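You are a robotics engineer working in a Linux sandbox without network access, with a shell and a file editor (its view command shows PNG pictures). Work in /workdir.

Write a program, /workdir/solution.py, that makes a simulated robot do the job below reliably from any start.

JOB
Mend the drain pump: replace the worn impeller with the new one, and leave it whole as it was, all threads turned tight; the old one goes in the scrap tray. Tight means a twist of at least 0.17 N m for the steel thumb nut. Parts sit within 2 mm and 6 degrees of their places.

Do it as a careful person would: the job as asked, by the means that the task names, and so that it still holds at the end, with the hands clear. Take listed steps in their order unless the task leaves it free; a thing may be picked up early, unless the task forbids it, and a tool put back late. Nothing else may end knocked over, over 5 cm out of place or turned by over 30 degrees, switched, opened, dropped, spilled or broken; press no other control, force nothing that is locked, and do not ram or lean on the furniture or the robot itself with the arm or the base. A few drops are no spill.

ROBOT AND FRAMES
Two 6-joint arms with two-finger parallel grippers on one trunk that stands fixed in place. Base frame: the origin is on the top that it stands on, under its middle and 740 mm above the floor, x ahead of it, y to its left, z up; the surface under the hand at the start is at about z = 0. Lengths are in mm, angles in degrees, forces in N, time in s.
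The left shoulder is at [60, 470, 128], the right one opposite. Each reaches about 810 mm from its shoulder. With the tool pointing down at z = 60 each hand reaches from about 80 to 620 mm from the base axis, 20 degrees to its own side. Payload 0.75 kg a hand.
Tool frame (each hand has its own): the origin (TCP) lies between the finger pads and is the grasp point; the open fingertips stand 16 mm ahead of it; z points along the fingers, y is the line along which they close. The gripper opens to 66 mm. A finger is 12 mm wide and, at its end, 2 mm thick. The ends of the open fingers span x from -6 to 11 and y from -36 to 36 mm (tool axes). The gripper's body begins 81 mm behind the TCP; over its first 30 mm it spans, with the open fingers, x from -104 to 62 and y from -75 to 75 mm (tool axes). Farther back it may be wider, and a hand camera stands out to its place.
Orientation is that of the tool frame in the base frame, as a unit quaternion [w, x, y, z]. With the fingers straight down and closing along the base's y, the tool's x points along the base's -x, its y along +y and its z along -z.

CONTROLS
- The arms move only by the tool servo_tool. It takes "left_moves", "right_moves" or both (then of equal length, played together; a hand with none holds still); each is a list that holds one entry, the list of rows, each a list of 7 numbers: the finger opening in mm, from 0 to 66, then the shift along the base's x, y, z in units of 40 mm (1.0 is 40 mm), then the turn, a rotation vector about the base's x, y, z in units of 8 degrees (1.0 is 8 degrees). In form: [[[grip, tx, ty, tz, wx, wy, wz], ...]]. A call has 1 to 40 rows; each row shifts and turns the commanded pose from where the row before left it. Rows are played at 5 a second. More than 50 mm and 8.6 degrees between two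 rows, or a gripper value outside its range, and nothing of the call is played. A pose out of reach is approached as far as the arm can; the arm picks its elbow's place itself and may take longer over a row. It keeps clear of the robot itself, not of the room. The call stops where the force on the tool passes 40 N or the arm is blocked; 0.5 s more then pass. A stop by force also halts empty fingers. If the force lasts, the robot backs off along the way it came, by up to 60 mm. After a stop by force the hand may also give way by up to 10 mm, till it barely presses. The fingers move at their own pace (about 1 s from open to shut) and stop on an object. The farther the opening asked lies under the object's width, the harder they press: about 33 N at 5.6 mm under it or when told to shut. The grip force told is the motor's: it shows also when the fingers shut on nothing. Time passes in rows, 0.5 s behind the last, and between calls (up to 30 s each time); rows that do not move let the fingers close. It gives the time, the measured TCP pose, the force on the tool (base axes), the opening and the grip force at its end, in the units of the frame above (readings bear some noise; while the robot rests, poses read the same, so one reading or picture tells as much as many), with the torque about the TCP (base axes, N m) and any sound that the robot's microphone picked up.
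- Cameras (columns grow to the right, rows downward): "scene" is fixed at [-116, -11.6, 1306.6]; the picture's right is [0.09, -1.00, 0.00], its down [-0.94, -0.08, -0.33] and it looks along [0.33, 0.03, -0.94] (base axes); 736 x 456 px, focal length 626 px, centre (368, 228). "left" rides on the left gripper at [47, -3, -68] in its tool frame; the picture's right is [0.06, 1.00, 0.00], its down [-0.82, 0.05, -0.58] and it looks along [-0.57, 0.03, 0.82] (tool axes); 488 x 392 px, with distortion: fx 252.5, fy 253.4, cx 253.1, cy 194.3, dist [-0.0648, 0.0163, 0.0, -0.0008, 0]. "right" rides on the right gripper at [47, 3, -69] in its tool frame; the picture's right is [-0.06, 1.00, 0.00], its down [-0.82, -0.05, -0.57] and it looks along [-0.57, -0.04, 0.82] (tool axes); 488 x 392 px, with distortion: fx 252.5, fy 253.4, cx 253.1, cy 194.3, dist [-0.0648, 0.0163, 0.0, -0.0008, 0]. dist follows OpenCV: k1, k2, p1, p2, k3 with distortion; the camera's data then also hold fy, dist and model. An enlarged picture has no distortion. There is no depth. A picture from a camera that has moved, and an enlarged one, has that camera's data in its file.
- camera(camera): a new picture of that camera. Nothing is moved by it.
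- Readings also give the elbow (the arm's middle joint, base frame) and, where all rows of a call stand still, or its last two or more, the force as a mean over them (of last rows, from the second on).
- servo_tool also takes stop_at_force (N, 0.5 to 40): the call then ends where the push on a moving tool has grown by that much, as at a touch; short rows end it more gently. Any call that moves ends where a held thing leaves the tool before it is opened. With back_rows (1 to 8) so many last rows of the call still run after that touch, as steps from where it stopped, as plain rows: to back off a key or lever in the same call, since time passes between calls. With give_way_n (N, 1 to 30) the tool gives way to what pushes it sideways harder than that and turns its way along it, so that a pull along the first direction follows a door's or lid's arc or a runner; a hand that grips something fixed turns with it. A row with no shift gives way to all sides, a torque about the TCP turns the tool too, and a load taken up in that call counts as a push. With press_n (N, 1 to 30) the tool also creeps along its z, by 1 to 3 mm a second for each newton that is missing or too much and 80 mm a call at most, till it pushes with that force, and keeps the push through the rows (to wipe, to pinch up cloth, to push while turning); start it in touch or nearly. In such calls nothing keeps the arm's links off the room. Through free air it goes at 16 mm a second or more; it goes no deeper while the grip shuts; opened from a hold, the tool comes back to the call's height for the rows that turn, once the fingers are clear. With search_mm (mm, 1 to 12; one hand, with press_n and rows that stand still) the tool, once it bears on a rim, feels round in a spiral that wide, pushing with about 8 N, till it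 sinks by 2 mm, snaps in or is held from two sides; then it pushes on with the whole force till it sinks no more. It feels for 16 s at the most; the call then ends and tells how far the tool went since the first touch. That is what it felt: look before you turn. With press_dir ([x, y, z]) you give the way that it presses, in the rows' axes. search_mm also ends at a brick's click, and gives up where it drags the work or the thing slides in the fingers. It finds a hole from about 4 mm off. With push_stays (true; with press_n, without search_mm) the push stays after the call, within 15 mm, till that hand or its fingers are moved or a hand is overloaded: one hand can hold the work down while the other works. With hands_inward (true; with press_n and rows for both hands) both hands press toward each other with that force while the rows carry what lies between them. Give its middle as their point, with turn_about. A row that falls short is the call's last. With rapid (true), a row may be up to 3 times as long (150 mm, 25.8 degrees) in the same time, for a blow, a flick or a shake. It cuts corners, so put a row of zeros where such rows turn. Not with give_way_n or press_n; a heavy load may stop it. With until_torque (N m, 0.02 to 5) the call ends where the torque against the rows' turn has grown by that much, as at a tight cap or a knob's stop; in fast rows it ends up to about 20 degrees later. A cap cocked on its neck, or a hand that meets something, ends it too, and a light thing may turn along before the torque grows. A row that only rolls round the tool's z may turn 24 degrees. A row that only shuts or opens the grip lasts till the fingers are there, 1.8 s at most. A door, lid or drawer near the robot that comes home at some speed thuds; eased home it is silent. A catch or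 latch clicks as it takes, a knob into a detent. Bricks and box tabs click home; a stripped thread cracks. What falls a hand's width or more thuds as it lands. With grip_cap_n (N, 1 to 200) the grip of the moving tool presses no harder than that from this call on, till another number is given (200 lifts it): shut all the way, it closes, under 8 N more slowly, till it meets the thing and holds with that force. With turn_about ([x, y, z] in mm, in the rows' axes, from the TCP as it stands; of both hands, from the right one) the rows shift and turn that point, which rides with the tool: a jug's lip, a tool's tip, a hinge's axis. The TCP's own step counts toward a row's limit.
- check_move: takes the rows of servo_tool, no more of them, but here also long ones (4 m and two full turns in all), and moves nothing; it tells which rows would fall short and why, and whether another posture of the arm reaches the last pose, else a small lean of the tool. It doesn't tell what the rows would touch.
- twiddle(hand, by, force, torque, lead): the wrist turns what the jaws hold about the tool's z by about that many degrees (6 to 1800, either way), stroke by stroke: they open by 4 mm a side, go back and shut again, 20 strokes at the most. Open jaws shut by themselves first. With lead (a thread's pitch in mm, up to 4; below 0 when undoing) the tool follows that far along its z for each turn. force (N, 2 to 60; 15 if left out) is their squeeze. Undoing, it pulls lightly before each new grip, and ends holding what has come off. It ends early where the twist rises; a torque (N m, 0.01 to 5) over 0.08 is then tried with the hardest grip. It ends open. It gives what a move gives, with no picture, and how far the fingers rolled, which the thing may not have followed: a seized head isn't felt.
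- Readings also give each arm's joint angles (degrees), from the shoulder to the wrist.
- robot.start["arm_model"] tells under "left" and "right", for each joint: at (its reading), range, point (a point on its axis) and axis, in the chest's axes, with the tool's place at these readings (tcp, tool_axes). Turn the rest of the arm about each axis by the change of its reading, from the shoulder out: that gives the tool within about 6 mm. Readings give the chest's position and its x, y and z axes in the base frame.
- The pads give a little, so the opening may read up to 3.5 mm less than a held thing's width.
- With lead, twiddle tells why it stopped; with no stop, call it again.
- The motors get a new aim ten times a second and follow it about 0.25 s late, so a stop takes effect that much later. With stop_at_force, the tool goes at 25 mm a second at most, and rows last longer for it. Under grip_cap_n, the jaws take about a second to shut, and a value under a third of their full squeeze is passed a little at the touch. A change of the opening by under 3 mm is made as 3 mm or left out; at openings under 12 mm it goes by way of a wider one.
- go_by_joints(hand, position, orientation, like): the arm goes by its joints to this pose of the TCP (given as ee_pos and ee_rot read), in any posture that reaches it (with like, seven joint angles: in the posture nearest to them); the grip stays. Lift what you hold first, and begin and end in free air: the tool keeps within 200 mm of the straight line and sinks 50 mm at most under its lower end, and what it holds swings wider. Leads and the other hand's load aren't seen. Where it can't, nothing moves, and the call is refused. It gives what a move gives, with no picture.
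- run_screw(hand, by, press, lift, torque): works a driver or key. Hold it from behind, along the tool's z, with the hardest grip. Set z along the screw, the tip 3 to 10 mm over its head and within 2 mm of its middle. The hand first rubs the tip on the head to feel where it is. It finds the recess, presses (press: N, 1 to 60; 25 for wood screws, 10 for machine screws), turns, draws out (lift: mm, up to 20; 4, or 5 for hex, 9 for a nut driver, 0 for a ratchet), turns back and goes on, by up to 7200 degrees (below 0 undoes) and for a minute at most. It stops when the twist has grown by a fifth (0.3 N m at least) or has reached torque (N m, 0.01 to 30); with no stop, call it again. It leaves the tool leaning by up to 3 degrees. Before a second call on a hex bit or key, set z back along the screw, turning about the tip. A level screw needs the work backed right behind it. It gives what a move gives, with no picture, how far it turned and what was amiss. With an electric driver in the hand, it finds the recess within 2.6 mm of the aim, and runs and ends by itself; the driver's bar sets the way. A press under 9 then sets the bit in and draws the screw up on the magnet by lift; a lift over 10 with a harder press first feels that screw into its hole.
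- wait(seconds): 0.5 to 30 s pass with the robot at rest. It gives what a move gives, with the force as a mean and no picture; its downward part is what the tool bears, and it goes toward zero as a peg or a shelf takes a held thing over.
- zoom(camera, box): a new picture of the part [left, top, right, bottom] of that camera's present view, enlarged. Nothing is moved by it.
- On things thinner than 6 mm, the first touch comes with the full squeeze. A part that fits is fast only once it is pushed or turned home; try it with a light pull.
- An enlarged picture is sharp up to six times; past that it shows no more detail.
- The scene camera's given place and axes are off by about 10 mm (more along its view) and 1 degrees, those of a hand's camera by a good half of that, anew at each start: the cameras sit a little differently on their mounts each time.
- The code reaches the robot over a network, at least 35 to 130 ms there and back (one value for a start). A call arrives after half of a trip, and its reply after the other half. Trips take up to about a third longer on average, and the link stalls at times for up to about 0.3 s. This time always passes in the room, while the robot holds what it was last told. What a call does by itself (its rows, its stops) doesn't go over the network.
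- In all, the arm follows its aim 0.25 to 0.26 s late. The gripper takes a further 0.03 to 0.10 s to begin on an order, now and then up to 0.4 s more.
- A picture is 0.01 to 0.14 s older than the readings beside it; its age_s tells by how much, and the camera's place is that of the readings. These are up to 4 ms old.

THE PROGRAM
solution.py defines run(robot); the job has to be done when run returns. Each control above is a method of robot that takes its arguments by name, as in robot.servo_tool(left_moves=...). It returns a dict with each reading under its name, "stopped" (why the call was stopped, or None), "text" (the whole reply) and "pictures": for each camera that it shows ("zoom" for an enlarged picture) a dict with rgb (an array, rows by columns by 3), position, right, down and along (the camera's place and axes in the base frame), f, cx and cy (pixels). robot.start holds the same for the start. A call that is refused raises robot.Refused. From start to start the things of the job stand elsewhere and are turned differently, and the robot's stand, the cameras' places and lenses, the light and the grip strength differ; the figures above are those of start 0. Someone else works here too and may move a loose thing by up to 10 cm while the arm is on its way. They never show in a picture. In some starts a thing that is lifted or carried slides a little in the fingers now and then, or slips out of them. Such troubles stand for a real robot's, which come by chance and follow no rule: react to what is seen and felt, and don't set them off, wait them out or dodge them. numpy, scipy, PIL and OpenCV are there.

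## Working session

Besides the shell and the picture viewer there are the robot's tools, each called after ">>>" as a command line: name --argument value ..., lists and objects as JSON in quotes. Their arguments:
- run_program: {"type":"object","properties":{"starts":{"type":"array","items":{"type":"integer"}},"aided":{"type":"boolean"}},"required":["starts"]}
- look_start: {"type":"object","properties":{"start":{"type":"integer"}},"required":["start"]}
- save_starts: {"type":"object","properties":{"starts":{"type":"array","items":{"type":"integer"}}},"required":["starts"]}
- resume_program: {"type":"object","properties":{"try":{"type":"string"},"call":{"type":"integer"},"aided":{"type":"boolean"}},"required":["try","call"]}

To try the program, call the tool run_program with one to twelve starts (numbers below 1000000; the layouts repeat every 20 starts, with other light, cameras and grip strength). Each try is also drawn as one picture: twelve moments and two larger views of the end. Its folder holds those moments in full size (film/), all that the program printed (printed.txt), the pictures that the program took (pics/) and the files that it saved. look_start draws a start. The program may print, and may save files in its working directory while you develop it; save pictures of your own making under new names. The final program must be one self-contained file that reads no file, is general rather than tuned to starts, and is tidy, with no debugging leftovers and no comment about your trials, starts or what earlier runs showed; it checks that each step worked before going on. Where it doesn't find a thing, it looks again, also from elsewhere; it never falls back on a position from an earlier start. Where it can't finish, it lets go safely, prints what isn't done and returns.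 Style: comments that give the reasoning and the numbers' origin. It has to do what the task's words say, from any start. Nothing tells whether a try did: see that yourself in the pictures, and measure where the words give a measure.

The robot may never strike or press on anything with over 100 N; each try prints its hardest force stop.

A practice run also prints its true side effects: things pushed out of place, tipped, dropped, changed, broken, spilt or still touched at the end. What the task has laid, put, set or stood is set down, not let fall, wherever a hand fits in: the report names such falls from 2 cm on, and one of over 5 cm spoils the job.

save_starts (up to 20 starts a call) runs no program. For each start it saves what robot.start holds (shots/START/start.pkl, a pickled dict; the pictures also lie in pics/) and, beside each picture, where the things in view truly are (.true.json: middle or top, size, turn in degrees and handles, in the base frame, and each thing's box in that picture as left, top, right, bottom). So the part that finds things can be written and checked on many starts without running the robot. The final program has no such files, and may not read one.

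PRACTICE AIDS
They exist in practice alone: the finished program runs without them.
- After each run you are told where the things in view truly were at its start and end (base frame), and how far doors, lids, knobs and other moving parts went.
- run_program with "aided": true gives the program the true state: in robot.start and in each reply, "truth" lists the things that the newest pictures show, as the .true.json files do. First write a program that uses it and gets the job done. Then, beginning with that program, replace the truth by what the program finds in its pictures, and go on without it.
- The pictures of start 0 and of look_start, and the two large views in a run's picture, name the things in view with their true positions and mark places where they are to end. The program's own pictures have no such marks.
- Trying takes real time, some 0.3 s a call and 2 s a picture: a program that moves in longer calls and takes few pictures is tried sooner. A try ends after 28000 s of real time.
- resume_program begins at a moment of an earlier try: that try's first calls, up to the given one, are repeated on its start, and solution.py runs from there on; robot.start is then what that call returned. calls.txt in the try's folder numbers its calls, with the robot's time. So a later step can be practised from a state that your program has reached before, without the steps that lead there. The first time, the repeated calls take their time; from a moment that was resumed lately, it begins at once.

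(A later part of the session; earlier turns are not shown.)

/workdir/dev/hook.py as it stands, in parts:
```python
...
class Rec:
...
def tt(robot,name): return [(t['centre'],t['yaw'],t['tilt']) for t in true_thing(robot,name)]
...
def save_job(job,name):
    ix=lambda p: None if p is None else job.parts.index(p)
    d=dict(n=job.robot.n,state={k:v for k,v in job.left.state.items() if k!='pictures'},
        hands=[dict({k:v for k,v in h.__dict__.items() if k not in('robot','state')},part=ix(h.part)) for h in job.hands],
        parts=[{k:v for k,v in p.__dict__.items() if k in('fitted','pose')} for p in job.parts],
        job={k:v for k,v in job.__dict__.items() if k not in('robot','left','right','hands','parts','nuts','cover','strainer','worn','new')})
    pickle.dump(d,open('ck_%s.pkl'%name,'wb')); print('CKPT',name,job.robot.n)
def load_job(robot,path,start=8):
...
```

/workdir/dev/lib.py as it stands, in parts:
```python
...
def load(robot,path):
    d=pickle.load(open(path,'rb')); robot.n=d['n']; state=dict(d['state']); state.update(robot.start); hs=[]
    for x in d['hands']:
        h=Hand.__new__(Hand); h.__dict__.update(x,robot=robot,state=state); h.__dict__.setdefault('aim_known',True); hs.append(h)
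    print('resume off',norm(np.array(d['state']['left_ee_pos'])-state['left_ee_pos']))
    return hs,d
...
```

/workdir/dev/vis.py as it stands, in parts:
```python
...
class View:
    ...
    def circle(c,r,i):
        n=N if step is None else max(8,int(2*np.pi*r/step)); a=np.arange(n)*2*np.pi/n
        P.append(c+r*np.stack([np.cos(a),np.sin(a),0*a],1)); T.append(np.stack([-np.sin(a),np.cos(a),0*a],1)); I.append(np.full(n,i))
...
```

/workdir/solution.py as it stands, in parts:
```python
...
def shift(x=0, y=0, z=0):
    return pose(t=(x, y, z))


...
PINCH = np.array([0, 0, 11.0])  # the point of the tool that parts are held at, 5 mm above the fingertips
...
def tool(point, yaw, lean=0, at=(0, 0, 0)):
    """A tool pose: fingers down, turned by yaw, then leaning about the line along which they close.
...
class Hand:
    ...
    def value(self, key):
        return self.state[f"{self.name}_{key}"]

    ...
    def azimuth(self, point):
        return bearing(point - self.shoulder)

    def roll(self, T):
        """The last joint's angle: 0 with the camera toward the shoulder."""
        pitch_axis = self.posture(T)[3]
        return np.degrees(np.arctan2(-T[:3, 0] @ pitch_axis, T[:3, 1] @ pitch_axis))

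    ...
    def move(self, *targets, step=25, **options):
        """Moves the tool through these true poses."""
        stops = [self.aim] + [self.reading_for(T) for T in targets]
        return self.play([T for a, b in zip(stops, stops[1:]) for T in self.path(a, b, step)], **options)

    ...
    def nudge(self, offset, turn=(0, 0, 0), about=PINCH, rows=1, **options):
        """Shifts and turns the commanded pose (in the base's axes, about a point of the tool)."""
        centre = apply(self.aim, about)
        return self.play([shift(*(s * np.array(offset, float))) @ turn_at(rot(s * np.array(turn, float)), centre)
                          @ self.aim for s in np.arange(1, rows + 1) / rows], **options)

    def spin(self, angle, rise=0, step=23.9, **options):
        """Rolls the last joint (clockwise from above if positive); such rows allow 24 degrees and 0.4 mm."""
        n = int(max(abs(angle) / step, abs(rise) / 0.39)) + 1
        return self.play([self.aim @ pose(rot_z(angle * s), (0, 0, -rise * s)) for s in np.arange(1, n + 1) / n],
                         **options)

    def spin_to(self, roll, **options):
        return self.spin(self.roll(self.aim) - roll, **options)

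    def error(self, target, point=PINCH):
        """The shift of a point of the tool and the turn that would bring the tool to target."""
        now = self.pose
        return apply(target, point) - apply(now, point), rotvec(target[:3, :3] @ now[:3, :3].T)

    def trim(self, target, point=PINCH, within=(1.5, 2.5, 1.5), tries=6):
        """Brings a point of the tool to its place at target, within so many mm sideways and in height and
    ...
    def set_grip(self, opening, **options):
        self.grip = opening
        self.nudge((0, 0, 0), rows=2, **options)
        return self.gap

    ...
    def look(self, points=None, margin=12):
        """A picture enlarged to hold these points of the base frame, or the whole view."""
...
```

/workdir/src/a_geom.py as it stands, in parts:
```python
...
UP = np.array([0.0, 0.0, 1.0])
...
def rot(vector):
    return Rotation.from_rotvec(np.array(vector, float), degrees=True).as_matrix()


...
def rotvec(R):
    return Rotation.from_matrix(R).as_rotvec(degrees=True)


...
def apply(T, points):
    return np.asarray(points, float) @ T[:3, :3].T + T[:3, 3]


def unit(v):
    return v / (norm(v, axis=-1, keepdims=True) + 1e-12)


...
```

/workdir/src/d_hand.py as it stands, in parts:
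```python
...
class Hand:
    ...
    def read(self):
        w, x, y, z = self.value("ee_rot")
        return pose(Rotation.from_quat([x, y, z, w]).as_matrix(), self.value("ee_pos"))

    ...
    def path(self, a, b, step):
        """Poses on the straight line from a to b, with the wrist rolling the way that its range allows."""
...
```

```bash
cd /workdir; cut -c1-220 runs/021_start8/printed.txt | head -130
```

```text
resume off 0.5385164807134567
445 loose strainer 0.86 [151.76 143.85  -0.86] [ 0.76 -0.15 -0.86]
449 trim 3 [ 0.93 -1.14  2.98] [-0.98 -0.23 -0.16]
450 loose strainer 0.83 [151.59 143.81  -0.41] [-0.16 -0.04  0.46]
453 trim 2 [-0.65  1.12  0.24] [-0.54 -0.01 -0.09]
456 held 0.84 [0.63 0.08 9.99] [ 0.25 -0.92  0.  ]
CKPT strainer_held 457
458 pump 0.92 [ 0.09 -0.29  0.09] [ 0.07 -0.04  3.62]
459 held 0.84 [0.65 0.11 9.85] [ 0.17 -1.    0.  ]
463 trim 4 [-0.13  0.09  1.21] [-0.37 -0.26 -0.13]
   463 lined [0.   0.15 8.89] tilt [-0.43  0.17] yaw 130.9 F [-1.2, 2.7, -1.4] t 641.5
464 lower 8.89 4.25 [-1.7, 3.4, -0.7] True
465 lower 4.25 3.25 [-0.7, 1.7, -0.8] True
   465 lowered [0.58 2.19 3.25] tilt [ 0.16 -0.29] yaw 130.9 F [-0.7, 1.7, -0.8] t 644.4
   [466 servo_tool] the left tool went since the first touch: [0.7, -2.2, -5.3] | stopped in row 2 (left hand): it sank and bears again, or is held from two sides; the commanded pose is now the measured one
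   466 searched [ 2.17  4.36 -2.31] tilt [-0.04 -0.4 ] yaw 130.6 F [0.0, 0.4, 1.5] t 657.9
467 held 0.91 [ 4.51 -0.07  5.68] [-1.2 -3.6  0. ]
[([253.0, 15.0, 96.0], -139.0, 3)] [([255.0, 14.0, 56.0], -123.0, 0)]
   468 up [-0.28  1.82 12.12] tilt [ 2.42 -0.27] yaw 131.3 F [-0.8, 1.5, -1.0] t 659.6
471 pump 0.95 [ 0.19 -0.4  -0.16] [ 0.07  0.09 -0.14]
472 held 0.9 [ 4.5  -0.06  5.7 ] [-1.43 -3.55  0.  ]
482 trim 9 [-0.88 -0.32  2.07] [-0.71 -0.32 -0.11]
   483 lined [ 0.08  1.77 10.97] tilt [-0.43  0.3 ] yaw 131.6 F [-2.8, 5.2, -1.3] t 669.9
484 lower 10.97 3.99 [-0.5, 3.3, -0.3] True
485 lower 3.99 3.81 [-2.2, 3.0, -1.0] True
   485 lowered [-0.1   1.76  3.81] tilt [-0.08  0.07] yaw 131.6 F [-2.2, 3.0, -1.0] t 672.6
   [486 servo_tool] the left tool went since the first touch: [-1.2, 2.2, -1.6]
   486 searched [-0.59  1.11  1.6 ] tilt [ 1.51 -0.27] yaw 134.8 F [6.9, -6.6, 7.6] t 689.9
487 held 0.9 [ 4.61 -0.07  5.41] [-1.21 -5.6   0.  ]
[([253.0, 15.0, 96.0], -135.0, 3)] [([255.0, 14.0, 56.0], -123.0, 0)]
   488 up [ 3.14 -9.13  6.9 ] tilt [ 1.35 -0.68] yaw 133.6 F [0.9, 2.6, -1.2] t 691.6
491 pump 0.96 [0.89 0.24 0.52] [ 0.03 -0.03  0.17]
492 held 0.87 [ 4.59 -0.09  5.5 ] [-1.24 -6.68  0.  ]
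495 trim 3 [-0.53 -0.19  1.4 ] [-0.39  0.02  0.62]
   496 lined [0.81 2.4  8.72] tilt [-0.19  0.34] yaw 134.0 F [-2.1, 4.7, -1.7] t 696.5
497 lower 8.72 4.85 [-1.5, 4.8, -0.9] True
498 lower 4.85 4.6 [-0.7, 3.3, -0.5] True
   498 lowered [1.33 3.02 4.6 ] tilt [ 0.16 -0.  ] yaw 134.0 F [-0.7, 3.3, -0.5] t 699.2
   [499 servo_tool] the left tool went since the first touch: [-1.9, 2.2, -4.0] | stopped in row 2 (left hand): it sank and bears again, or is held from two sides; the commanded pose is now the measured one
   499 searched [-0.16 -0.17 -0.46] tilt [-0.56  0.69] yaw 134.2 F [1.7, -3.5, 5.4] t 711.0
500 held 0.89 [ 4.84 -0.06  5.36] [-0.74 -7.55  0.  ]
[([253.0, 16.0, 95.0], -135.0, 0)] [([256.0, 14.0, 56.0], -123.0, 0)]
504 pump 0.94 [-0.23  0.1  -0.28] [-0.07  0.33 -0.2 ]
[([253.0, 16.0, 95.0], -135.0, 0)]
CKPT strainer_in 504
507 loose cover 0.86 [397.2  104.2    0.92] [ 0.2  -0.8   0.92]
510 trim 2 [ 1.52 -0.78  1.48] [-0.91 -0.84  0.77]
511 loose cover 0.76 [397.67 104.34   1.6 ] [0.47 0.14 0.69]
517 trim 5 [-0.41 -0.84  0.86] [-0.22 -0.3  -0.19]
520 held 0.84 [0.2  0.03 9.93] [ 0.02 -0.79  0.  ]
CKPT cover_held 521
522 pump 0.89 [-0.94 -0.06 -0.65] [-0.11 -0.28 -0.02]
523 held 0.84 [ 0.09  0.07 10.36] [ 0.05 -0.43  0.  ]
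533 trim 9 [ 0.01 -0.32 -1.54] [0.32 0.08 0.22]
   533 lined [-0.26 -0.18 29.75] tilt [ 0.25 -0.22] yaw -0.2 F [1.1, -4.3, -0.1] t 741.4
534 lower 29.74 0.82 [1.9, -4.0, 4.0] False
   534 lowered [0.34 0.98 0.82] tilt [ 0.93 -0.67] yaw -0.1 F [1.9, -4.0, 4.0] t 743.5
   [535 servo_tool] the left tool went since the first touch: [-2.2, 2.2, 0.1]
   535 searched [-0.22 -0.47  1.02] tilt [ 2.98 -1.02] yaw -0.8 F [0.6, 0.8, 5.6] t 760.7
536 held 0.82 [0.09 0.08 9.57] [-0.25  0.9   0.  ]
[([251.0, 17.0, 114.0], -123.0, 2)] [([255.0, 14.0, 56.0], -123.0, 0)]
   537 up [-2.29 -3.68 21.1 ] tilt [0.71 0.64] yaw -1.2 F [0.8, -0.7, -3.1] t 762.4
540 pump 0.91 [-0.45  0.15  0.86] [ 0.1  -0.05 -0.47]
541 held 0.86 [0.02 0.08 9.8 ] [-0.52 -3.27  0.  ]
551 trim 9 [ 0.37 -2.24  4.74] [-0.17 -0.13 -0.01]
   552 lined [-1.38 -1.19 23.47] tilt [-0.1   0.07] yaw 0.1 F [1.5, -3.9, 1.0] t 772.7
553 lower 23.47 -0.22 [-1.2, 0.0, -2.1] True
   553 lowered [-0.64 -0.56 -0.22] tilt [ 0.7  -0.51] yaw 0.2 F [-1.2, 0.0, -2.1] t 775.1
   [554 servo_tool] the left tool went since the first touch: [-2.0, -1.1, -0.3]
   554 searched [ 0.89 -0.35 -0.62] tilt [ 2.24 -0.61] yaw 0.6 F [3.3, 0.1, 4.1] t 792.3
555 held 0.82 [-0.09  0.12  9.07] [-0.47 -1.76  0.  ]
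[([250.0, 16.0, 113.0], -123.0, 1)] [([255.0, 14.0, 56.0], -123.0, 0)]
   556 up [ 2.59 -9.71 22.84] tilt [-1.14  0.73] yaw -0.2 F [-2.3, 4.3, -1.7] t 794.0
559 pump 0.97 [ 0.09  0.48 -0.21] [-0.05  0.    0.23]
560 held 0.86 [-0.1   0.06  9.01] [-0.66 -3.58  0.  ]
563 trim 3 [0.24 0.06 0.76] [0.07 0.45 0.37]
   563 lined [ 0.19 -0.17 27.44] tilt [0.41 0.19] yaw -0.4 F [-1.6, 5.8, -1.8] t 798.2
564 lower 27.44 22.2 [-1.4, 3.6, -2.5] True
565 lower 22.2 0.42 [-2.0, 3.7, -1.1] True
   565 lowered [ 0.5  -0.06  0.42] tilt [ 0.52 -0.05] yaw -0.2 F [-2.0, 3.7, -1.1] t 802.0
   [566 servo_tool] the left tool went since the first touch: [-3.9, 4.2, 0.2]
   566 searched [-0.13 -3.39  0.3 ] tilt [ 2.16 -0.6 ] yaw -2.5 F [3.6, -2.8, 4.2] t 819.4
567 held 0.83 [-0.12  0.07  8.34] [-0.86 -2.87  0.  ]
[([249.0, 19.0, 114.0], -124.0, 2)] [([253.0, 15.0, 56.0], -124.0, 1)]
571 pump 0.81 [-2.14  0.21  0.23] [-0.02 -0.36 -1.15]
[([249.0, 17.0, 113.0], -124.0, 0)]
CKPT cover_in 571
574 loose thumb nut 0.86 [296.03 155.23   0.21] [0.03 0.23 0.21]
577 trim 2 [ 1.25 -0.51  1.63] [-1.1  -0.76 -0.03]
578 loose thumb nut 0.69 [296.5  155.15   1.65] [ 0.47 -0.09  1.44]
581 trim 2 [0.48 0.04 0.77] [-0.77 -0.6  -0.21]
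584 held 0.75 [-0.46  0.13 10.22] [-0.   -1.17  0.  ]
CKPT nut_held 585
586 pump 0.87 [-0.56 -0.01  0.36] [-0.21 -0.04  0.24]
587 held 0.76 [-0.48  0.11 10.22] [-0.05 -1.23  0.  ]
593 trim 6 [0.51 0.14 2.27] [-0.85 -0.43 -0.07]
   593 lined [ 0.41 -0.36 19.84] tilt [-0.84  0.45] yaw 116.8 F [0.9, 0.0, -0.5] t 843.1
594 lower 13.83 9.14 [-1.2, 2.4, -1.0] True
595 lower 9.14 8.84 [-1.9, 3.6, -1.2] True
   595 lowered [-0.24  0.08 14.84] tilt [-0.02  0.29] yaw 116.9 F [-1.9, 3.6, -1.2] t 845.7
   [596 servo_tool] the left tool went since the first touch: [-0.1, 1.3, -8.9] | stopped in row 2 (left hand): it sank and bears again, or is held from two sides; the commanded pose is now the measured one
   596 searched [-0.1   0.81  5.66] tilt [ 0.83 -0.2 ] yaw 117.2 F [-0.8, -0.6, 0.8] t 849.8
597 held 0.72 [-0.83  0.1  10.62] [ 0.29 -0.92  0.  ]
[([283.0, 66.0, 109.0], 96.0, 0), ([230.0, 173.0, 9.0], 121.0, 0)] [([253.0, 15.0, 56.0], -124.0, 0)]
   598 up [ 0.12  0.12 23.87] tilt [-0.56 -0.02] yaw 116.9 F [-0.6, -0.2, -2.6] t 851.4
601 pump 0.85 [-1.31  2.21  0.23] [ 0.17 -0.1   1.62]
602 held 0.79 [-0.58  0.09 10.33] [ 0.1  -1.28  0.  ]
609 trim 7 [0.52 0.25 2.13] [-0.   -0.19 -0.22]
   610 lined [ 0.05 -0.75 20.1 ] tilt [-0.29  0.12] yaw 115.3 F [-0.9, 0.7, -2.4] t 859.6
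611 lower 14.09 -0.62 [1.8, -1.3, -4.6] False
   611 lowered [-0.86  0.36  5.37] tilt [ 0.56 -0.27] yaw 115.4 F [1.8, -1.3, -4.6] t 861.1
   [612 servo_tool] the left tool went since the first touch: [-2.1, 4.6, -0.5]
   612 searched [-3.57 -3.23  4.96] tilt [ 2.49 -0.71] yaw 116.3 F [4.3, -2.3, 9.8] t 878.3
613 held 0.76 [-0.76  0.08  9.85] [ 0.71  1.25 -0.  ]
[([279.0, 75.0, 109.0], 102.0, 0), ([230.0, 173.0, 9.0], 121.0, 0)] [([253.0, 20.0, 56.0], -119.0, 0)]
   614 up [ -5.08 -14.33  13.37] tilt [-3.2   1.09] yaw 115.6 F [-2.1, 3.9, -3.7] t 880.0
617 pump 0.87 [-2.14  8.03  0.13] [0.18 0.06 7.43]
618 held 0.79 [-0.89  0.01  9.99] [ 0.58  1.87 -0.  ]
626 trim 8 [ 0.03 -0.65  1.55] [-0.54 -0.25 -0.3 ]
   627 lined [ 0.42  0.05 22.4 ] tilt [-0.36  0.25] yaw 108.2 F [-0.6, 2.3, -2.0] t 889.8
628 lower 16.4 8.79 [-0.7, 1.4, -0.5] True
629 lower 8.79 8.37 [-0.7, 3.1, -1.0] True
   629 lowered [ 0.54 -0.72 14.38] tilt [ 0.18 -0.23] yaw 108.4 F [-0.7, 3.1, -1.0] t 892.6
   [630 servo_tool] the left tool went since the first touch: [0.9, 2.0, -9.7] | stopped in row 2 (left hand): it sank and bears again, or is held from two sides; the commanded pose is now the measured one
   630 searched [-0.6   0.42  4.73] tilt [ 0.95 -0.61] yaw 109.0 F [-0.4, 0.3, 0.7] t 899.1
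631 held 0.8 [-0.85  0.05  9.84] [ 0.98  2.86 -0.  ]
[([272.0, 82.0, 109.0], 105.0, 0), ([230.0, 173.0, 9.0], 121.0, 0)] [([250.0, 26.0, 56.0], -115.0, 0)]
635 pump 0.82 [-0.59  0.36 -0.72] [0.05 0.01 0.03]
[([272.0, 82.0, 109.0], 105.0, 0), ([230.0, 173.0, 9.0], 121.0, 0)]
CKPT nut_in 635
```

```bash
cd /workdir && cat dev/off.py; cat > dev/k1.py <<'EOF'
import sys,pickle; sys.path.insert(0,'dev')
exec(open('src/a_geom.py').read())
np.set_printoptions(precision=2,suppress=True,linewidth=200)
L=pickle.load(open(sys.argv[1],'rb'))
S=np.array([60,470,128.])
def jac(T):
    wrist=apply(T,[0,0,-199.7]); span=wrist-S; across=unit(np.cross(UP,span))
    cos=(305.9**2+span@span-300**2)/(2*305.9*norm(span)); elbow=S+rot(-across*np.degrees(np.arccos(min(cos,1))))@unit(span)*305.9
    pa=unit(np.cross(wrist-elbow,T[:3,2]))
    js=((S,UP),(S,across),(elbow,across),(wrist,unit(wrist-elbow)),(wrist,pa),(wrist,T[:3,2]))
    return np.array([np.r_[np.cross(a,T[:3,3]-p)/1000,a] for p,a in js]).T
D=[];Q=[]
for e in L:
    if not e['known'] or e['stopped']: continue
    J=jac(e['read']); d=np.r_[(e['aim'][:3,3]-e['read'][:3,3])/1000,np.radians(rotvec(e['aim'][:3,:3]@e['read'][:3,:3].T))]
    dq=np.degrees(np.linalg.solve(J,d)); tau=-J.T@np.r_[e['F'],e['T']]
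    D.append(dq);Q.append(tau)
    if 520<e['n']<566: print(e['n'],d[:3]*1000,'dq',dq,'tau',tau,e['F'])
D=np.array(D);Q=np.array(Q)
for j in range(6):
    A=np.c_[D[:,j],np.ones(len(D))]; x,res,*_=np.linalg.lstsq(A,Q[:,j],rcond=None)
    print(j,'k Nm/deg',x,'rms',np.std(A@x-Q[:,j]).round(3),'dq range',np.percentile(D[:,j],[2,50,98]),'tau',np.percentile(Q[:,j],[2,50,98]),'corr',np.corrcoef(D[:,j],Q[:,j])[0,1].round(2))
EOF
python3 dev/k1.py runs/021_start8/log.pkl
```

```text
import sys,glob
src=''.join(open(f).read() for f in sorted(glob.glob('/workdir/src/[a-d]_*.py'))+['/workdir/dev/hook.py'])
exec(src)
def views(run,tags=None):
    out=[]
    for d in pickle.load(open(glob.glob('/workdir/runs/%s*'%run)[0]+'/views.pkl','rb')):
        if tags and d['tag'] not in tags: continue
        v=View.__new__(View); v.__dict__.update(d); v.image=cv2.GaussianBlur(16*np.sqrt(v.rgb.astype(np.float32)+4),(0,0),0.7); out.append(v)
    return out
521 [-1.24 -1.48  8.18] dq [-0.15 -0.75 -0.36 -0.13  0.01  0.22] tau [-0.32  0.57  0.62 -0.17  0.23  0.06] [1.1, -1.1, 1.3]
524 [-3.16 -1.22 11.86] dq [-0.38 -1.41  0.05 -0.03 -0.17  0.14] tau [-0.01  1.69  1.98  0.06  0.92  0.  ] [2.0, -4.3, 3.6]
525 [-4.65 -1.83 15.3 ] dq [-0.61 -1.65 -0.22  0.07  0.1   0.03] tau [ 0.    0.8   1.88 -0.15  1.25 -0.03] [2.9, -6.1, 2.1]
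526 [-3.53 -2.91 18.45] dq [-0.5  -1.7  -0.79 -0.02  0.23  0.  ] tau [-0.14 -0.37  0.08  0.01  0.35  0.03] [0.7, -1.0, -0.9]
527 [-1.28 -2.69 19.74] dq [-0.3  -2.2  -0.22  0.09 -0.64 -0.19] tau [ 0.01 -1.28 -0.83  0.09 -0.03 -0.02] [-0.2, 0.5, -2.7]
528 [-0.99 -1.38 17.62] dq [-0.21 -1.7  -0.59  0.09  0.07 -0.31] tau [ 0.13 -0.14  1.37 -0.01  1.35 -0.06] [2.7, -6.3, 0.2]
529 [-0.29 -0.42 17.52] dq [-0.09 -1.86 -0.31  0.1  -0.07 -0.2 ] tau [-0.08 -0.28  0.52 -0.04  0.65 -0.02] [1.5, -2.8, -0.4]
530 [ 0.51  0.51 17.42] dq [ 0.03 -2.   -0.06  0.11 -0.19 -0.09] tau [-0.08 -0.28  0.61 -0.04  0.71  0.03] [1.6, -3.3, -0.3]
531 [ 1.18  1.33 17.32] dq [ 0.14 -2.12  0.18  0.11 -0.3   0.01] tau [ 0.53 -0.13  1.01  0.2   1.    0.02] [1.1, -5.1, 0.1]
532 [ 2.08  0.99 17.52] dq [ 0.22 -1.96 -0.15  0.12 -0.15  0.17] tau [0.41 0.04 1.33 0.18 1.16 0.04] [1.7, -6.0, 0.6]
533 [ 1.6   0.54 17.12] dq [ 0.15 -1.89 -0.18  0.11 -0.18  0.1 ] tau [ 0.33 -0.18  0.84  0.15  0.89  0.06] [1.1, -4.3, -0.1]
534 [1.3  0.94 8.47] dq [ 0.14 -1.39  0.67  0.1  -0.69 -0.31] tau [-0.01  1.76  1.96 -0.24  0.65 -0.03] [1.9, -4.0, 4.0]
542 [ 3.31 -2.76  9.04] dq [ 0.23 -0.14 -1.58  0.01  0.41  0.11] tau [-0.06 -0.65 -1.52  0.01 -1.03  0.03] [-2.2, 5.0, -1.7]
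543 [ 3.33 -2.08  9.31] dq [ 0.28 -0.39 -1.21 -0.04  0.16  0.22] tau [-0.06 -0.35 -1.21 -0.02 -0.92  0.03] [-2.0, 4.6, -1.1]
544 [ 2.29 -2.17 10.33] dq [ 0.17 -0.46 -1.29 -0.05  0.31  0.12] tau [ 0.05 -1.3  -1.74  0.07 -0.9   0.01] [-2.2, 4.5, -3.0]
545 [ 1.61 -1.6   9.33] dq [ 0.14 -0.44 -1.12 -0.09  0.37  0.08] tau [-0.42 -0.01 -0.34 -0.17 -0.36  0.03] [0.1, 1.7, 0.0]
546 [ 0.97 -1.07  9.33] dq [ 0.09 -0.64 -0.77 -0.09  0.23  0.02] tau [ 0.09 -0.18 -0.06 -0.01  0.03  0.02] [-0.1, -0.3, -0.3]
547 [ 0.22 -0.49  9.53] dq [ 0.04 -0.87 -0.43 -0.1   0.11 -0.04] tau [ 0.09 -0.05 -0.07 -0.04 -0.07  0.  ] [-0.2, 0.0, 0.0]
548 [-0.49 -0.14 10.43] dq [-0.02 -1.03 -0.32 -0.11  0.18 -0.09] tau [ 0.37  0.43  0.68  0.1   0.41 -0.05] [0.3, -2.2, 1.0]
549 [-1.2   0.29 10.53] dq [-0.09 -1.3   0.12 -0.06 -0.09 -0.18] tau [ 0.16  0.24  0.69  0.04  0.5  -0.03] [0.9, -2.6, 0.7]
550 [-1.47 -0.2  12.93] dq [-0.15 -1.44 -0.12 -0.03  0.04 -0.22] tau [ 0.09  0.09  0.5   0.02  0.39 -0.02] [0.8, -2.1, 0.4]
551 [-1.04 -1.93 15.64] dq [-0.21 -1.42 -0.72  0.02  0.11 -0.25] tau [ 0.25 -0.81 -0.9   0.11 -0.37 -0.04] [-1.3, 1.8, -1.8]
552 [ 0.36 -0.03 15.64] dq [ 0.04 -1.66 -0.3  -0.01  0.01  0.08] tau [ 0.12  0.33  1.02 -0.01  0.75  0.01] [1.5, -3.9, 1.0]
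561 [ 2.84 -1.2  10.33] dq [ 0.3  -0.75 -0.82 -0.13  0.02  0.38] tau [ 0.16 -0.54 -1.49  0.14 -1.1   0.03] [-2.8, 5.2, -1.5]
562 [ 3.06 -1.77 11.47] dq [ 0.29 -0.81 -0.96 -0.1  -0.04  0.47] tau [-0.36 -0.83 -1.45 -0.1  -0.9   0.03] [-1.4, 4.7, -2.0]
563 [ 3.15 -1.63  9.87] dq [ 0.31 -0.6  -0.99 -0.13  0.04  0.49] tau [-0.5  -0.65 -1.55 -0.12 -1.08  0.03] [-1.6, 5.8, -1.8]
0 k Nm/deg [0.04 0.02] rms 0.235 dq range [-0.38  0.11  0.39] tau [-0.42  0.01  0.5 ] corr 0.04
1 k Nm/deg [0.13 0.  ] rms 0.595 dq range [-2.18 -0.94 -0.14] tau [-1.26 -0.2   1.28] corr 0.13
2 k Nm/deg [1.44 0.56] rms 0.745 dq range [-1.5  -0.36  0.37] tau [-1.58 -0.08  1.86] corr 0.68
3 k Nm/deg [0.05 0.01] rms 0.109 dq range [-0.14 -0.03  0.17] tau [-0.23  0.01  0.18] corr 0.04
4 k Nm/deg [-0.21 -0.04] rms 0.683 dq range [-0.69 -0.    0.43] tau [-1.12  0.03  1.2 ] corr -0.09
5 k Nm/deg [ 0.08 -0.  ] rms 0.028 dq range [-0.55  0.02  0.48] tau [-0.07 -0.    0.06] corr 0.57
```

```bash
cd /workdir
sed -n '1,13p' dev/e17.py > dev/log.py; cat > b.sh <<'EOF'
#!/bin/bash
cat src/[a-f]_*.py dev/hook.py dev/log.py $1 > solution.py; python3 -m py_compile solution.py
EOF
cat dev/log.py | tail -4; cat > dev/e18.py <<'EOF'
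def run(robot):
    robot=Rec(robot); job,d=load_job(robot,'/workdir/runs/021_start8/ck_nut_in.pkl'); h=job.left; p=job.nuts[0]
    print(robot.start.get('arm_model',{}).get('left',{}).get('range'))
    axis=apply(job.pump,p.seat+12*UP); G=tool(axis,h.azimuth(axis),at=PINCH)
    h.move(shift(z=20)@G); h.trim(shift(z=20)@G); h.nudge(h.error(G)[0],rows=3); h.trim(G)
    for i in range(10):
        h.spin_to(160); 
        h.trim(G,within=(9,3,9))
        h.set_grip(0,grip_cap_n=10); g=h.gap; t0=h.value('ft_torque')[2]
        h.spin(320,rise=-0.5); print(i,robot.n,'gap',g,h.gap,h.value('gripper_force'),'err',h.error(G)[0],'F',h.value('ft_force'),'tz',t0,h.value('ft_torque')[2],'roll',h.roll(h.read).round(1),h.state['clock'])
        t=h.value('ft_torque')[2]
        h.set_grip(34)
        if i in(0,3): h.look(); print(tt(robot,'steel thumb nut')[0],tt(robot,'pump motor'))
        if abs(t)>0.13: break
    h.look(); print(tt(robot,'steel thumb nut')[0],tt(robot,'pump motor')); save_job(job,'snug')
    for cap in (10,14,18,24,33):
        h.spin_to(40); h.set_grip(0,grip_cap_n=cap); print('cap',cap,h.gap,h.value('gripper_force'),h.value('ft_torque'))
        for k in range(4):
            h.spin(10,step=5.1); print('     roll',h.roll(h.aim).round(1),h.roll(h.read).round(1),h.value('ft_torque'),h.value('ft_force'))
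        h.set_grip(34); h.look(); print(tt(robot,'steel thumb nut')[0],tt(robot,'pump motor'))
EOF
./b.sh dev/e18.py
```

```text
Hand.play=_play2
def rel(job,h,tag):
    T=inv(job.home(h.part))@h.pose@h.held
    print('  ',h.robot.n,tag,T[:3,3],'tilt',swing(UP,T[:3,2])[:2],'yaw %.1f'%bearing(T[:3,0]),'F',h.value('ft_force'),'t',h.state['clock']); return T[2,3]
```

>>> resume_program --try "021_start8" --call 635 --aided true

```text
start 8: the program crashed; ended at 913 s after 13 calls; force stops 0; side effects: none; picture: runs/022_start8/film.png
truly, at the start (base frame, mm): pump motor middle [249.0, 21.0, 56.0], turned -123.0 degrees; new impeller middle [339.0, 292.0, 18.0], turned -80.0 degrees; lint strainer middle [246.0, 23.0, 95.0], turned -123.0 degrees; pump cover middle [246.0, 23.0, 113.0], turned -123.0 degrees; steel thumb nut middle [278.0, 73.0, 103.0], turned -123.0 degrees; steel thumb nut middle [214.0, -28.0, 103.0], turned -123.0 degrees; scrap tray top [308.0, -229.0, 4.0], turned -67.0 degrees; scrap tray middle [308.0, -229.0, 18.0], turned -67.0 degrees; pump leaflet middle [540.0, -78.0, 133.0], turned -100.0 degrees; pump parts tray middle [320.0, 349.0, 8.0], turned -80.0 degrees
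truly, at the end (base frame, mm): pump motor middle [248.0, 27.0, 56.0], turned -114.0 degrees; new impeller middle [245.0, 28.0, 82.0], turned -58.0 degrees; pump cover middle [245.0, 28.0, 113.0], turned -113.0 degrees; steel thumb nut middle [472.0, 139.0, 12.0], turned -110.0 degrees; steel thumb nut middle [230.0, 173.0, 9.0], turned 121.0 degrees; worn impeller middle [130.0, 70.0, 14.0], turned -157.0 degrees; scrap tray top [308.0, -229.0, 4.0], turned -67.0 degrees; pump parts tray middle [320.0, 352.0, 8.0], turned -81.0 degrees; scrap tray middle [308.0, -229.0, 18.0], turned -67.0 degrees; pump leaflet middle [540.0, -78.0, 133.0], turned -100.0 degrees
resume off 5.890670590009269
[[-175.0, 175.0], [-104.0, 70.0], [0.0, 0.0], [2.0, 178.0], [-175.0, 175.0], [-105.0, 126.0], [-175.0, 175.0]]
639 trim 3 [ 1.01 -0.95  2.31] [-1.19 -0.46 -0.05]
646 trim 5 [ 0.01 -0.93  2.49] [-1.17 -0.57 -0.14]
Traceback (most recent call last):
  File "solution.py", line 898, in run
    h.trim(G,within=(9,3,9))
    ~~~~~~^^^^^^^^^^^^^^^^^^
  File "solution.py", line 541, in trim
    self.nudge(0.6 * offset * out[[0, 0, 1]], 0.6 * turn * out[2], point)
    ~~~~~~~~~~^^^^^^^^^^^^^^^^^^^^^^^^^^^^^^^^^^^^^^^^^^^^^^^^^^^^^^^^^^^
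  File "solution.py", line 512, in nudge
    return self.play([shift(*(s * np.array(offset, float))) @ turn_at(rot(s * np.array(turn, float)), centre)
           ~~~~~~~~~^^^^^^^^^^^^^^^^^^^^^^^^^^^^^^^^^^^^^^^^^^^^^^^^^^^^^^^^^^^^^^^^^^^^^^^^^^^^^^^^^^^^^^^^^
  File "solution.py", line 884, in _play2
    s=_play(self,aims,**o)
  File "solution.py", line 466, in play
    stopped = self.call("servo_tool", **{f"{self.name}_moves": [rows[k:k + 40]]}, **options)["stopped"] or ""
              ~~~~~~~~~^^^^^^^^^^^^^^^^^^^^^^^^^^^^^^^^^^^^^^^^^^^^^^^^^^^^^^^^^^^^^^^^^^^^^
  File "solution.py", line 454, in call
    reply = getattr(self.robot, control)(**options)
  File "solution.py", line 835, in f
    r=getattr(s.r,k)(**kw); s.n+=1
Refused: row 1 steps farther than a row can; nothing moved
```

```bash
cd /workdir; cut -c1-220 runs/022_start8/printed.txt | grep -v trim | head -70
```

```text
resume off 5.890670590009269
[[-175.0, 175.0], [-104.0, 70.0], [0.0, 0.0], [2.0, 178.0], [-175.0, 175.0], [-105.0, 126.0], [-175.0, 175.0]]
Traceback (most recent call last):
  File "solution.py", line 898, in run
    self.nudge(0.6 * offset * out[[0, 0, 1]], 0.6 * turn * out[2], point)
    ~~~~~~~~~~^^^^^^^^^^^^^^^^^^^^^^^^^^^^^^^^^^^^^^^^^^^^^^^^^^^^^^^^^^^
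  File "solution.py", line 512, in nudge
    return self.play([shift(*(s * np.array(offset, float))) @ turn_at(rot(s * np.array(turn, float)), centre)
           ~~~~~~~~~^^^^^^^^^^^^^^^^^^^^^^^^^^^^^^^^^^^^^^^^^^^^^^^^^^^^^^^^^^^^^^^^^^^^^^^^^^^^^^^^^^^^^^^^^
  File "solution.py", line 884, in _play2
    s=_play(self,aims,**o)
  File "solution.py", line 466, in play
    stopped = self.call("servo_tool", **{f"{self.name}_moves": [rows[k:k + 40]]}, **options)["stopped"] or ""
              ~~~~~~~~~^^^^^^^^^^^^^^^^^^^^^^^^^^^^^^^^^^^^^^^^^^^^^^^^^^^^^^^^^^^^^^^^^^^^^
  File "solution.py", line 454, in call
    reply = getattr(self.robot, control)(**options)
  File "solution.py", line 835, in f
    r=getattr(s.r,k)(**kw); s.n+=1
Refused: row 1 steps farther than a row can; nothing moved
```

```bash
cd /workdir
ls shots/0 shots/0/pics; python3 - <<'EOF'
import json,numpy as np,glob
d=json.load(open(glob.glob('shots/0/pics/*scene.true.json')[0]))
for t in (d if isinstance(d,list) else d.get('things',d)): print(t)
EOF
```

```text
shots/0:
pics
start.pkl

shots/0/pics:
000_left.json
000_left.png
000_left.true.json
000_right.json
000_right.png
000_right.true.json
000_scene.json
000_scene.png
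000_scene.true.json
{'name': 'pump motor', 'centre': [369.0, -5.0, 56.0], 'size': [160.0, 117.0, 111.0], 'yaw': -48.0, 'tilt': 0, 'foot_top_z': [0.0, 111.0], 'box': [339, 183, 425, 259]}
{'name': 'new impeller', 'centre': [316.0, 343.0, 18.0], 'size': [47.0, 45.0, 28.0], 'yaw': -96.0, 'tilt': 0, 'foot_top_z': [4.0, 32.0], 'box': [213, 217, 234, 236]}
{'name': 'lint strainer', 'centre': [366.0, -7.0, 95.0], 'size': [60.0, 60.0, 25.0], 'yaw': -48.0, 'tilt': 0, 'foot_top_z': [82.0, 107.0], 'box': [379, 197, 389, 203]}
{'name': 'pump cover', 'centre': [366.0, -7.0, 113.0], 'size': [142.0, 62.0, 48.0], 'yaw': -48.0, 'tilt': 0, 'foot_top_z': [89.0, 137.0], 'box': [354, 188, 413, 227]}
{'name': 'steel thumb nut', 'centre': [326.0, 38.0, 103.0], 'size': [24.0, 24.0, 17.0], 'yaw': -48.0, 'tilt': 0, 'foot_top_z': [95.0, 112.0], 'box': [355, 212, 366, 224]}
{'name': 'steel thumb nut', 'centre': [406.0, -52.0, 103.0], 'size': [24.0, 24.0, 17.0], 'yaw': -48.0, 'tilt': 0, 'foot_top_z': [95.0, 112.0], 'box': [401, 181, 412, 193]}
{'name': 'scrap tray', 'top': [316.0, -222.0, 4.0], 'size': [144.0, 114.0], 'yaw': -90.0}
{'name': 'scrap tray', 'centre': [316.0, -222.0, 18.0], 'size': [150.0, 120.0, 35.0], 'yaw': -90.0, 'tilt': 0, 'foot_top_z': [0.0, 35.0], 'box': [442, 217, 514, 279]}
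{'name': 'pump leaflet', 'centre': [587.0, 20.0, 133.0], 'size': [420.0, 193.0, 265.0], 'yaw': -90.0, 'tilt': 0, 'foot_top_z': [0.0, 265.0], 'box': [282, 35, 490, 176]}
{'name': 'pump parts tray', 'centre': [313.0, 404.0, 8.0], 'size': [266.0, 260.0, 16.0], 'yaw': -96.0, 'tilt': 0, 'foot_top_z': [0.0, 16.0], 'box': [138, 161, 265, 291]}
```

```bash
cd /workdir && cat > dev/lay.py <<'EOF'
import json,numpy as np,glob,cv2
def layout(i):
    T={}
    for f in glob.glob('/workdir/shots/%d/pics/*.true.json'%i):
        for t in json.load(open(f)):
            if 'centre' in t:
                T.setdefault(t['name'],[])
                if t['centre'] not in [u['centre'] for u in T[t['name']]]: T[t['name']].append(t)
    return T
if __name__=='__main__':
    ims=[]
    for i in range(20):
        T=layout(i); im=np.full((330,460,3),255,np.uint8); s=0.38
        P=lambda p:(int(230-p[1]*s),int(290-p[0]*s))
        for n,c in (('pump leaflet',(120,120,120)),('pump parts tray',(255,0,0)),('scrap tray',(0,0,255)),('pump motor',(0,0,0))):
            for t in T.get(n,[]):
                a=np.radians(t['yaw']); R=np.array([[np.cos(a),-np.sin(a)],[np.sin(a),np.cos(a)]])
                pts=[P(np.array(t['centre'][:2])+R@(np.array(t['size'][:2])/2*k)) for k in ((1,1),(1,-1),(-1,-1),(-1,1))]
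                cv2.polylines(im,[np.array(pts)],True,c,1)
        for n,r in (('steel thumb nut',12),('new impeller',23)):
            for t in T.get(n,[]): cv2.circle(im,P(t['centre']),int(r*s),(0,140,0),1)
        for y in (470,-470): cv2.circle(im,P((60,y)),int(572*s),(200,200,0),1); cv2.circle(im,P((60,y)),int(100*s),(0,0,0),1)
        cv2.circle(im,P((0,0)),int(40*s),(0,0,0),-1); cv2.putText(im,str(i),(5,20),0,.7,(0,0,0),2); ims.append(im)
        L=T['pump leaflet'][0]; a=np.radians(L['yaw']); ny=np.array([-np.sin(a),np.cos(a)]); nx=np.array([np.cos(a),np.sin(a)])
        c=np.array(T['pump cover'][0]['centre'][:2]); a=np.radians(T['pump cover'][0]['yaw']); nuts=[c+k*60*np.array([np.cos(a),np.sin(a)]) for k in(-1,1)]
        print(i,'leaflet foot dist',[int(-(n-L['centre'][:2])@ny-96) for n in nuts+[c]],'side',[int((n-L['centre'][:2])@nx) for n in nuts],'pole',[int(np.hypot(*n)) for n in nuts],'L',[int(np.hypot(*(n-(60,470)))) for n in nuts+[c]],'R',[int(np.hypot(*(n-(60,-470)))) for n in nuts+[c]],[k for k in T if k not in('pump leaflet','pump parts tray','scrap tray','pump motor','steel thumb nut','new impeller','pump cover','lint strainer')])
    cv2.imwrite('/workdir/m1.png',np.vstack([np.hstack(ims[k:k+4]) for k in range(0,20,4)]))
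EOF
python3 dev/lay.py
```

```text
Traceback (most recent call last):
  File "/workdir/dev/lay.py", line 24, in <module>
    L=T['pump leaflet'][0]; a=np.radians(L['yaw']); ny=np.array([-np.sin(a),np.cos(a)]); nx=np.array([np.cos(a),np.sin(a)])
      ~^^^^^^^^^^^^^^^^
KeyError: 'pump leaflet'
```

View /workdir/m1.png

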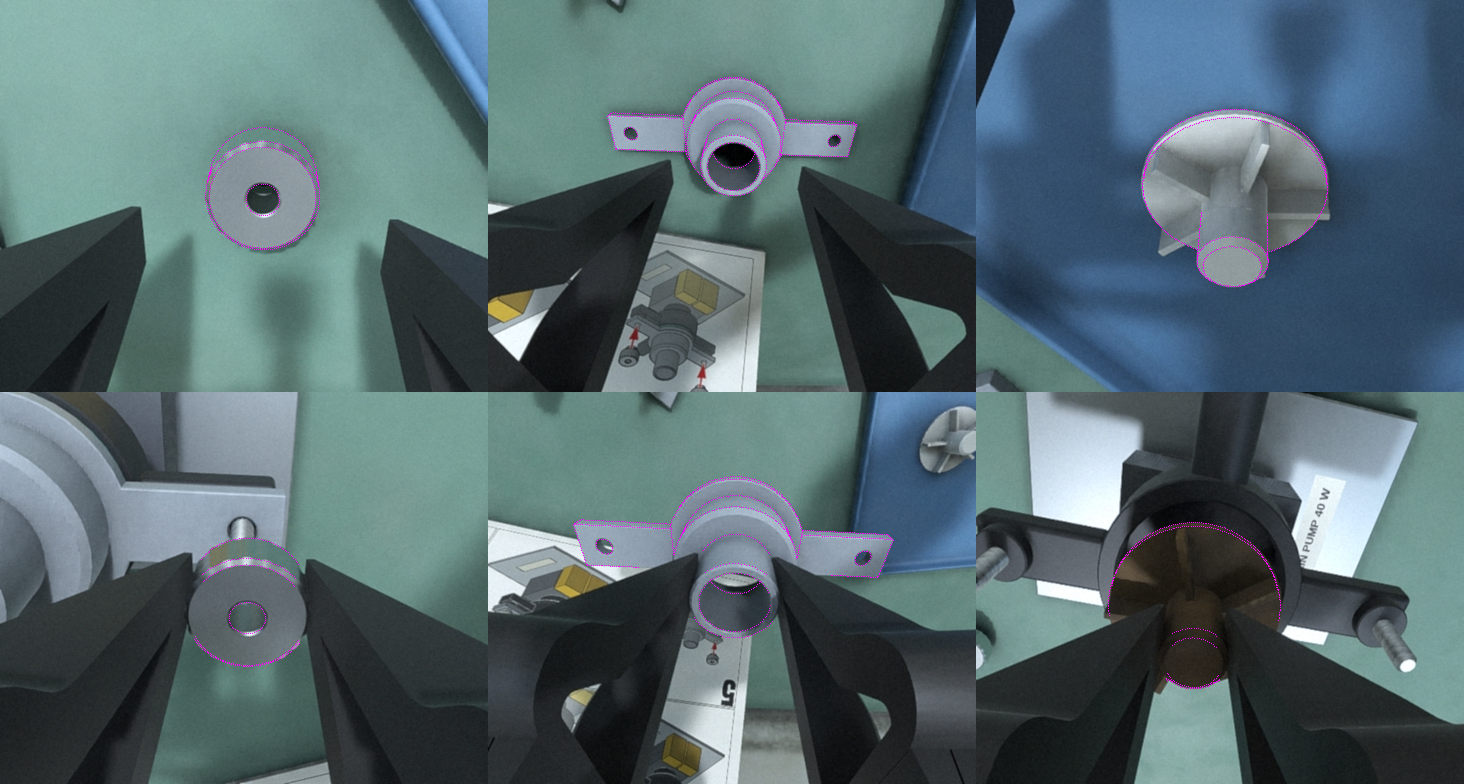

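```bash
cd /workdir && python3 - <<'EOF'
import sys; sys.path.insert(0,'dev')
from lay import *
import collections
print(collections.Counter(k for i in range(20) for k in layout(i)))
for i in range(3): print(i,{k:[(t['centre'],t['size'],t['yaw']) for t in v] for k,v in layout(i).items() if 'leaf' in k or 'tray' in k})
EOF
```

```text
Counter()
0 {}
1 {}
2 {}
```

```bash
cd /workdir && sed -i "s/for t in json.load(open(f)):/d=json.load(open(f))\n        for t in (d if isinstance(d,list) else d['things']):/" dev/lay.py && python3 dev/lay.py
```

```text
0 leaflet foot dist [165, 84, 125] side [-17, 71] pole [328, 409] L [507, 625, 566] R [572, 543, 554] []
1 leaflet foot dist [232, 261, 246] side [-125, -8] pole [191, 225] L [511, 623, 567] R [464, 345, 404] []
2 leaflet foot dist [107, 175, 141] side [-19, 79] pole [405, 334] L [533, 576, 552] R [630, 510, 570] []
3 leaflet foot dist [163, 204, 183] side [-16, 95] pole [383, 302] L [424, 482, 450] R [692, 572, 632] []
4 leaflet foot dist [223, 135, 179] side [-62, 19] pole [291, 387] L [519, 632, 575] R [528, 508, 515] []
5 leaflet foot dist [187, 208, 198] side [83, 201] pole [309, 295] L [503, 598, 549] R [559, 444, 501] []
6 leaflet foot dist [188, 195, 192] side [-160, -40] pole [358, 310] L [422, 510, 464] R [669, 554, 611] []
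7 leaflet foot dist [197, 112, 155] side [26, 111] pole [334, 431] L [563, 679, 621] R [524, 509, 513] []
8 leaflet foot dist [187, 234, 211] side [-103, 6] pole [288, 215] L [452, 520, 484] R [585, 468, 526] []
9 leaflet foot dist [125, 172, 149] side [-133, -23] pole [344, 288] L [450, 527, 486] R [636, 517, 577] []
10 leaflet foot dist [128, 207, 168] side [-93, -2] pole [321, 259] L [539, 591, 562] R [536, 419, 477] []
11 leaflet foot dist [83, 159, 121] side [-229, -136] pole [388, 304] L [454, 502, 474] R [676, 556, 616] []
12 leaflet foot dist [183, 277, 230] side [-27, 46] pole [306, 189] L [464, 465, 460] R [591, 509, 548] []
13 leaflet foot dist [200, 171, 185] side [-119, -2] pole [212, 317] L [575, 692, 633] R [401, 333, 364] []
14 leaflet foot dist [224, 335, 280] side [11, 58] pole [291, 178] L [488, 492, 487] R [557, 476, 515] []
15 leaflet foot dist [85, 143, 114] side [11, 116] pole [427, 381] L [584, 641, 610] R [608, 490, 549] []
16 leaflet foot dist [199, 112, 155] side [-35, 48] pole [297, 378] L [476, 592, 534] R [573, 542, 554] []
17 leaflet foot dist [137, 124, 130] side [-104, 14] pole [373, 382] L [475, 583, 529] R [644, 556, 599] []
18 leaflet foot dist [269, 180, 225] side [-95, -14] pole [267, 333] L [403, 517, 460] R [608, 569, 586] []
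19 leaflet foot dist [171, 288, 230] side [-133, -104] pole [345, 225] L [480, 455, 463] R [613, 539, 574] []
```

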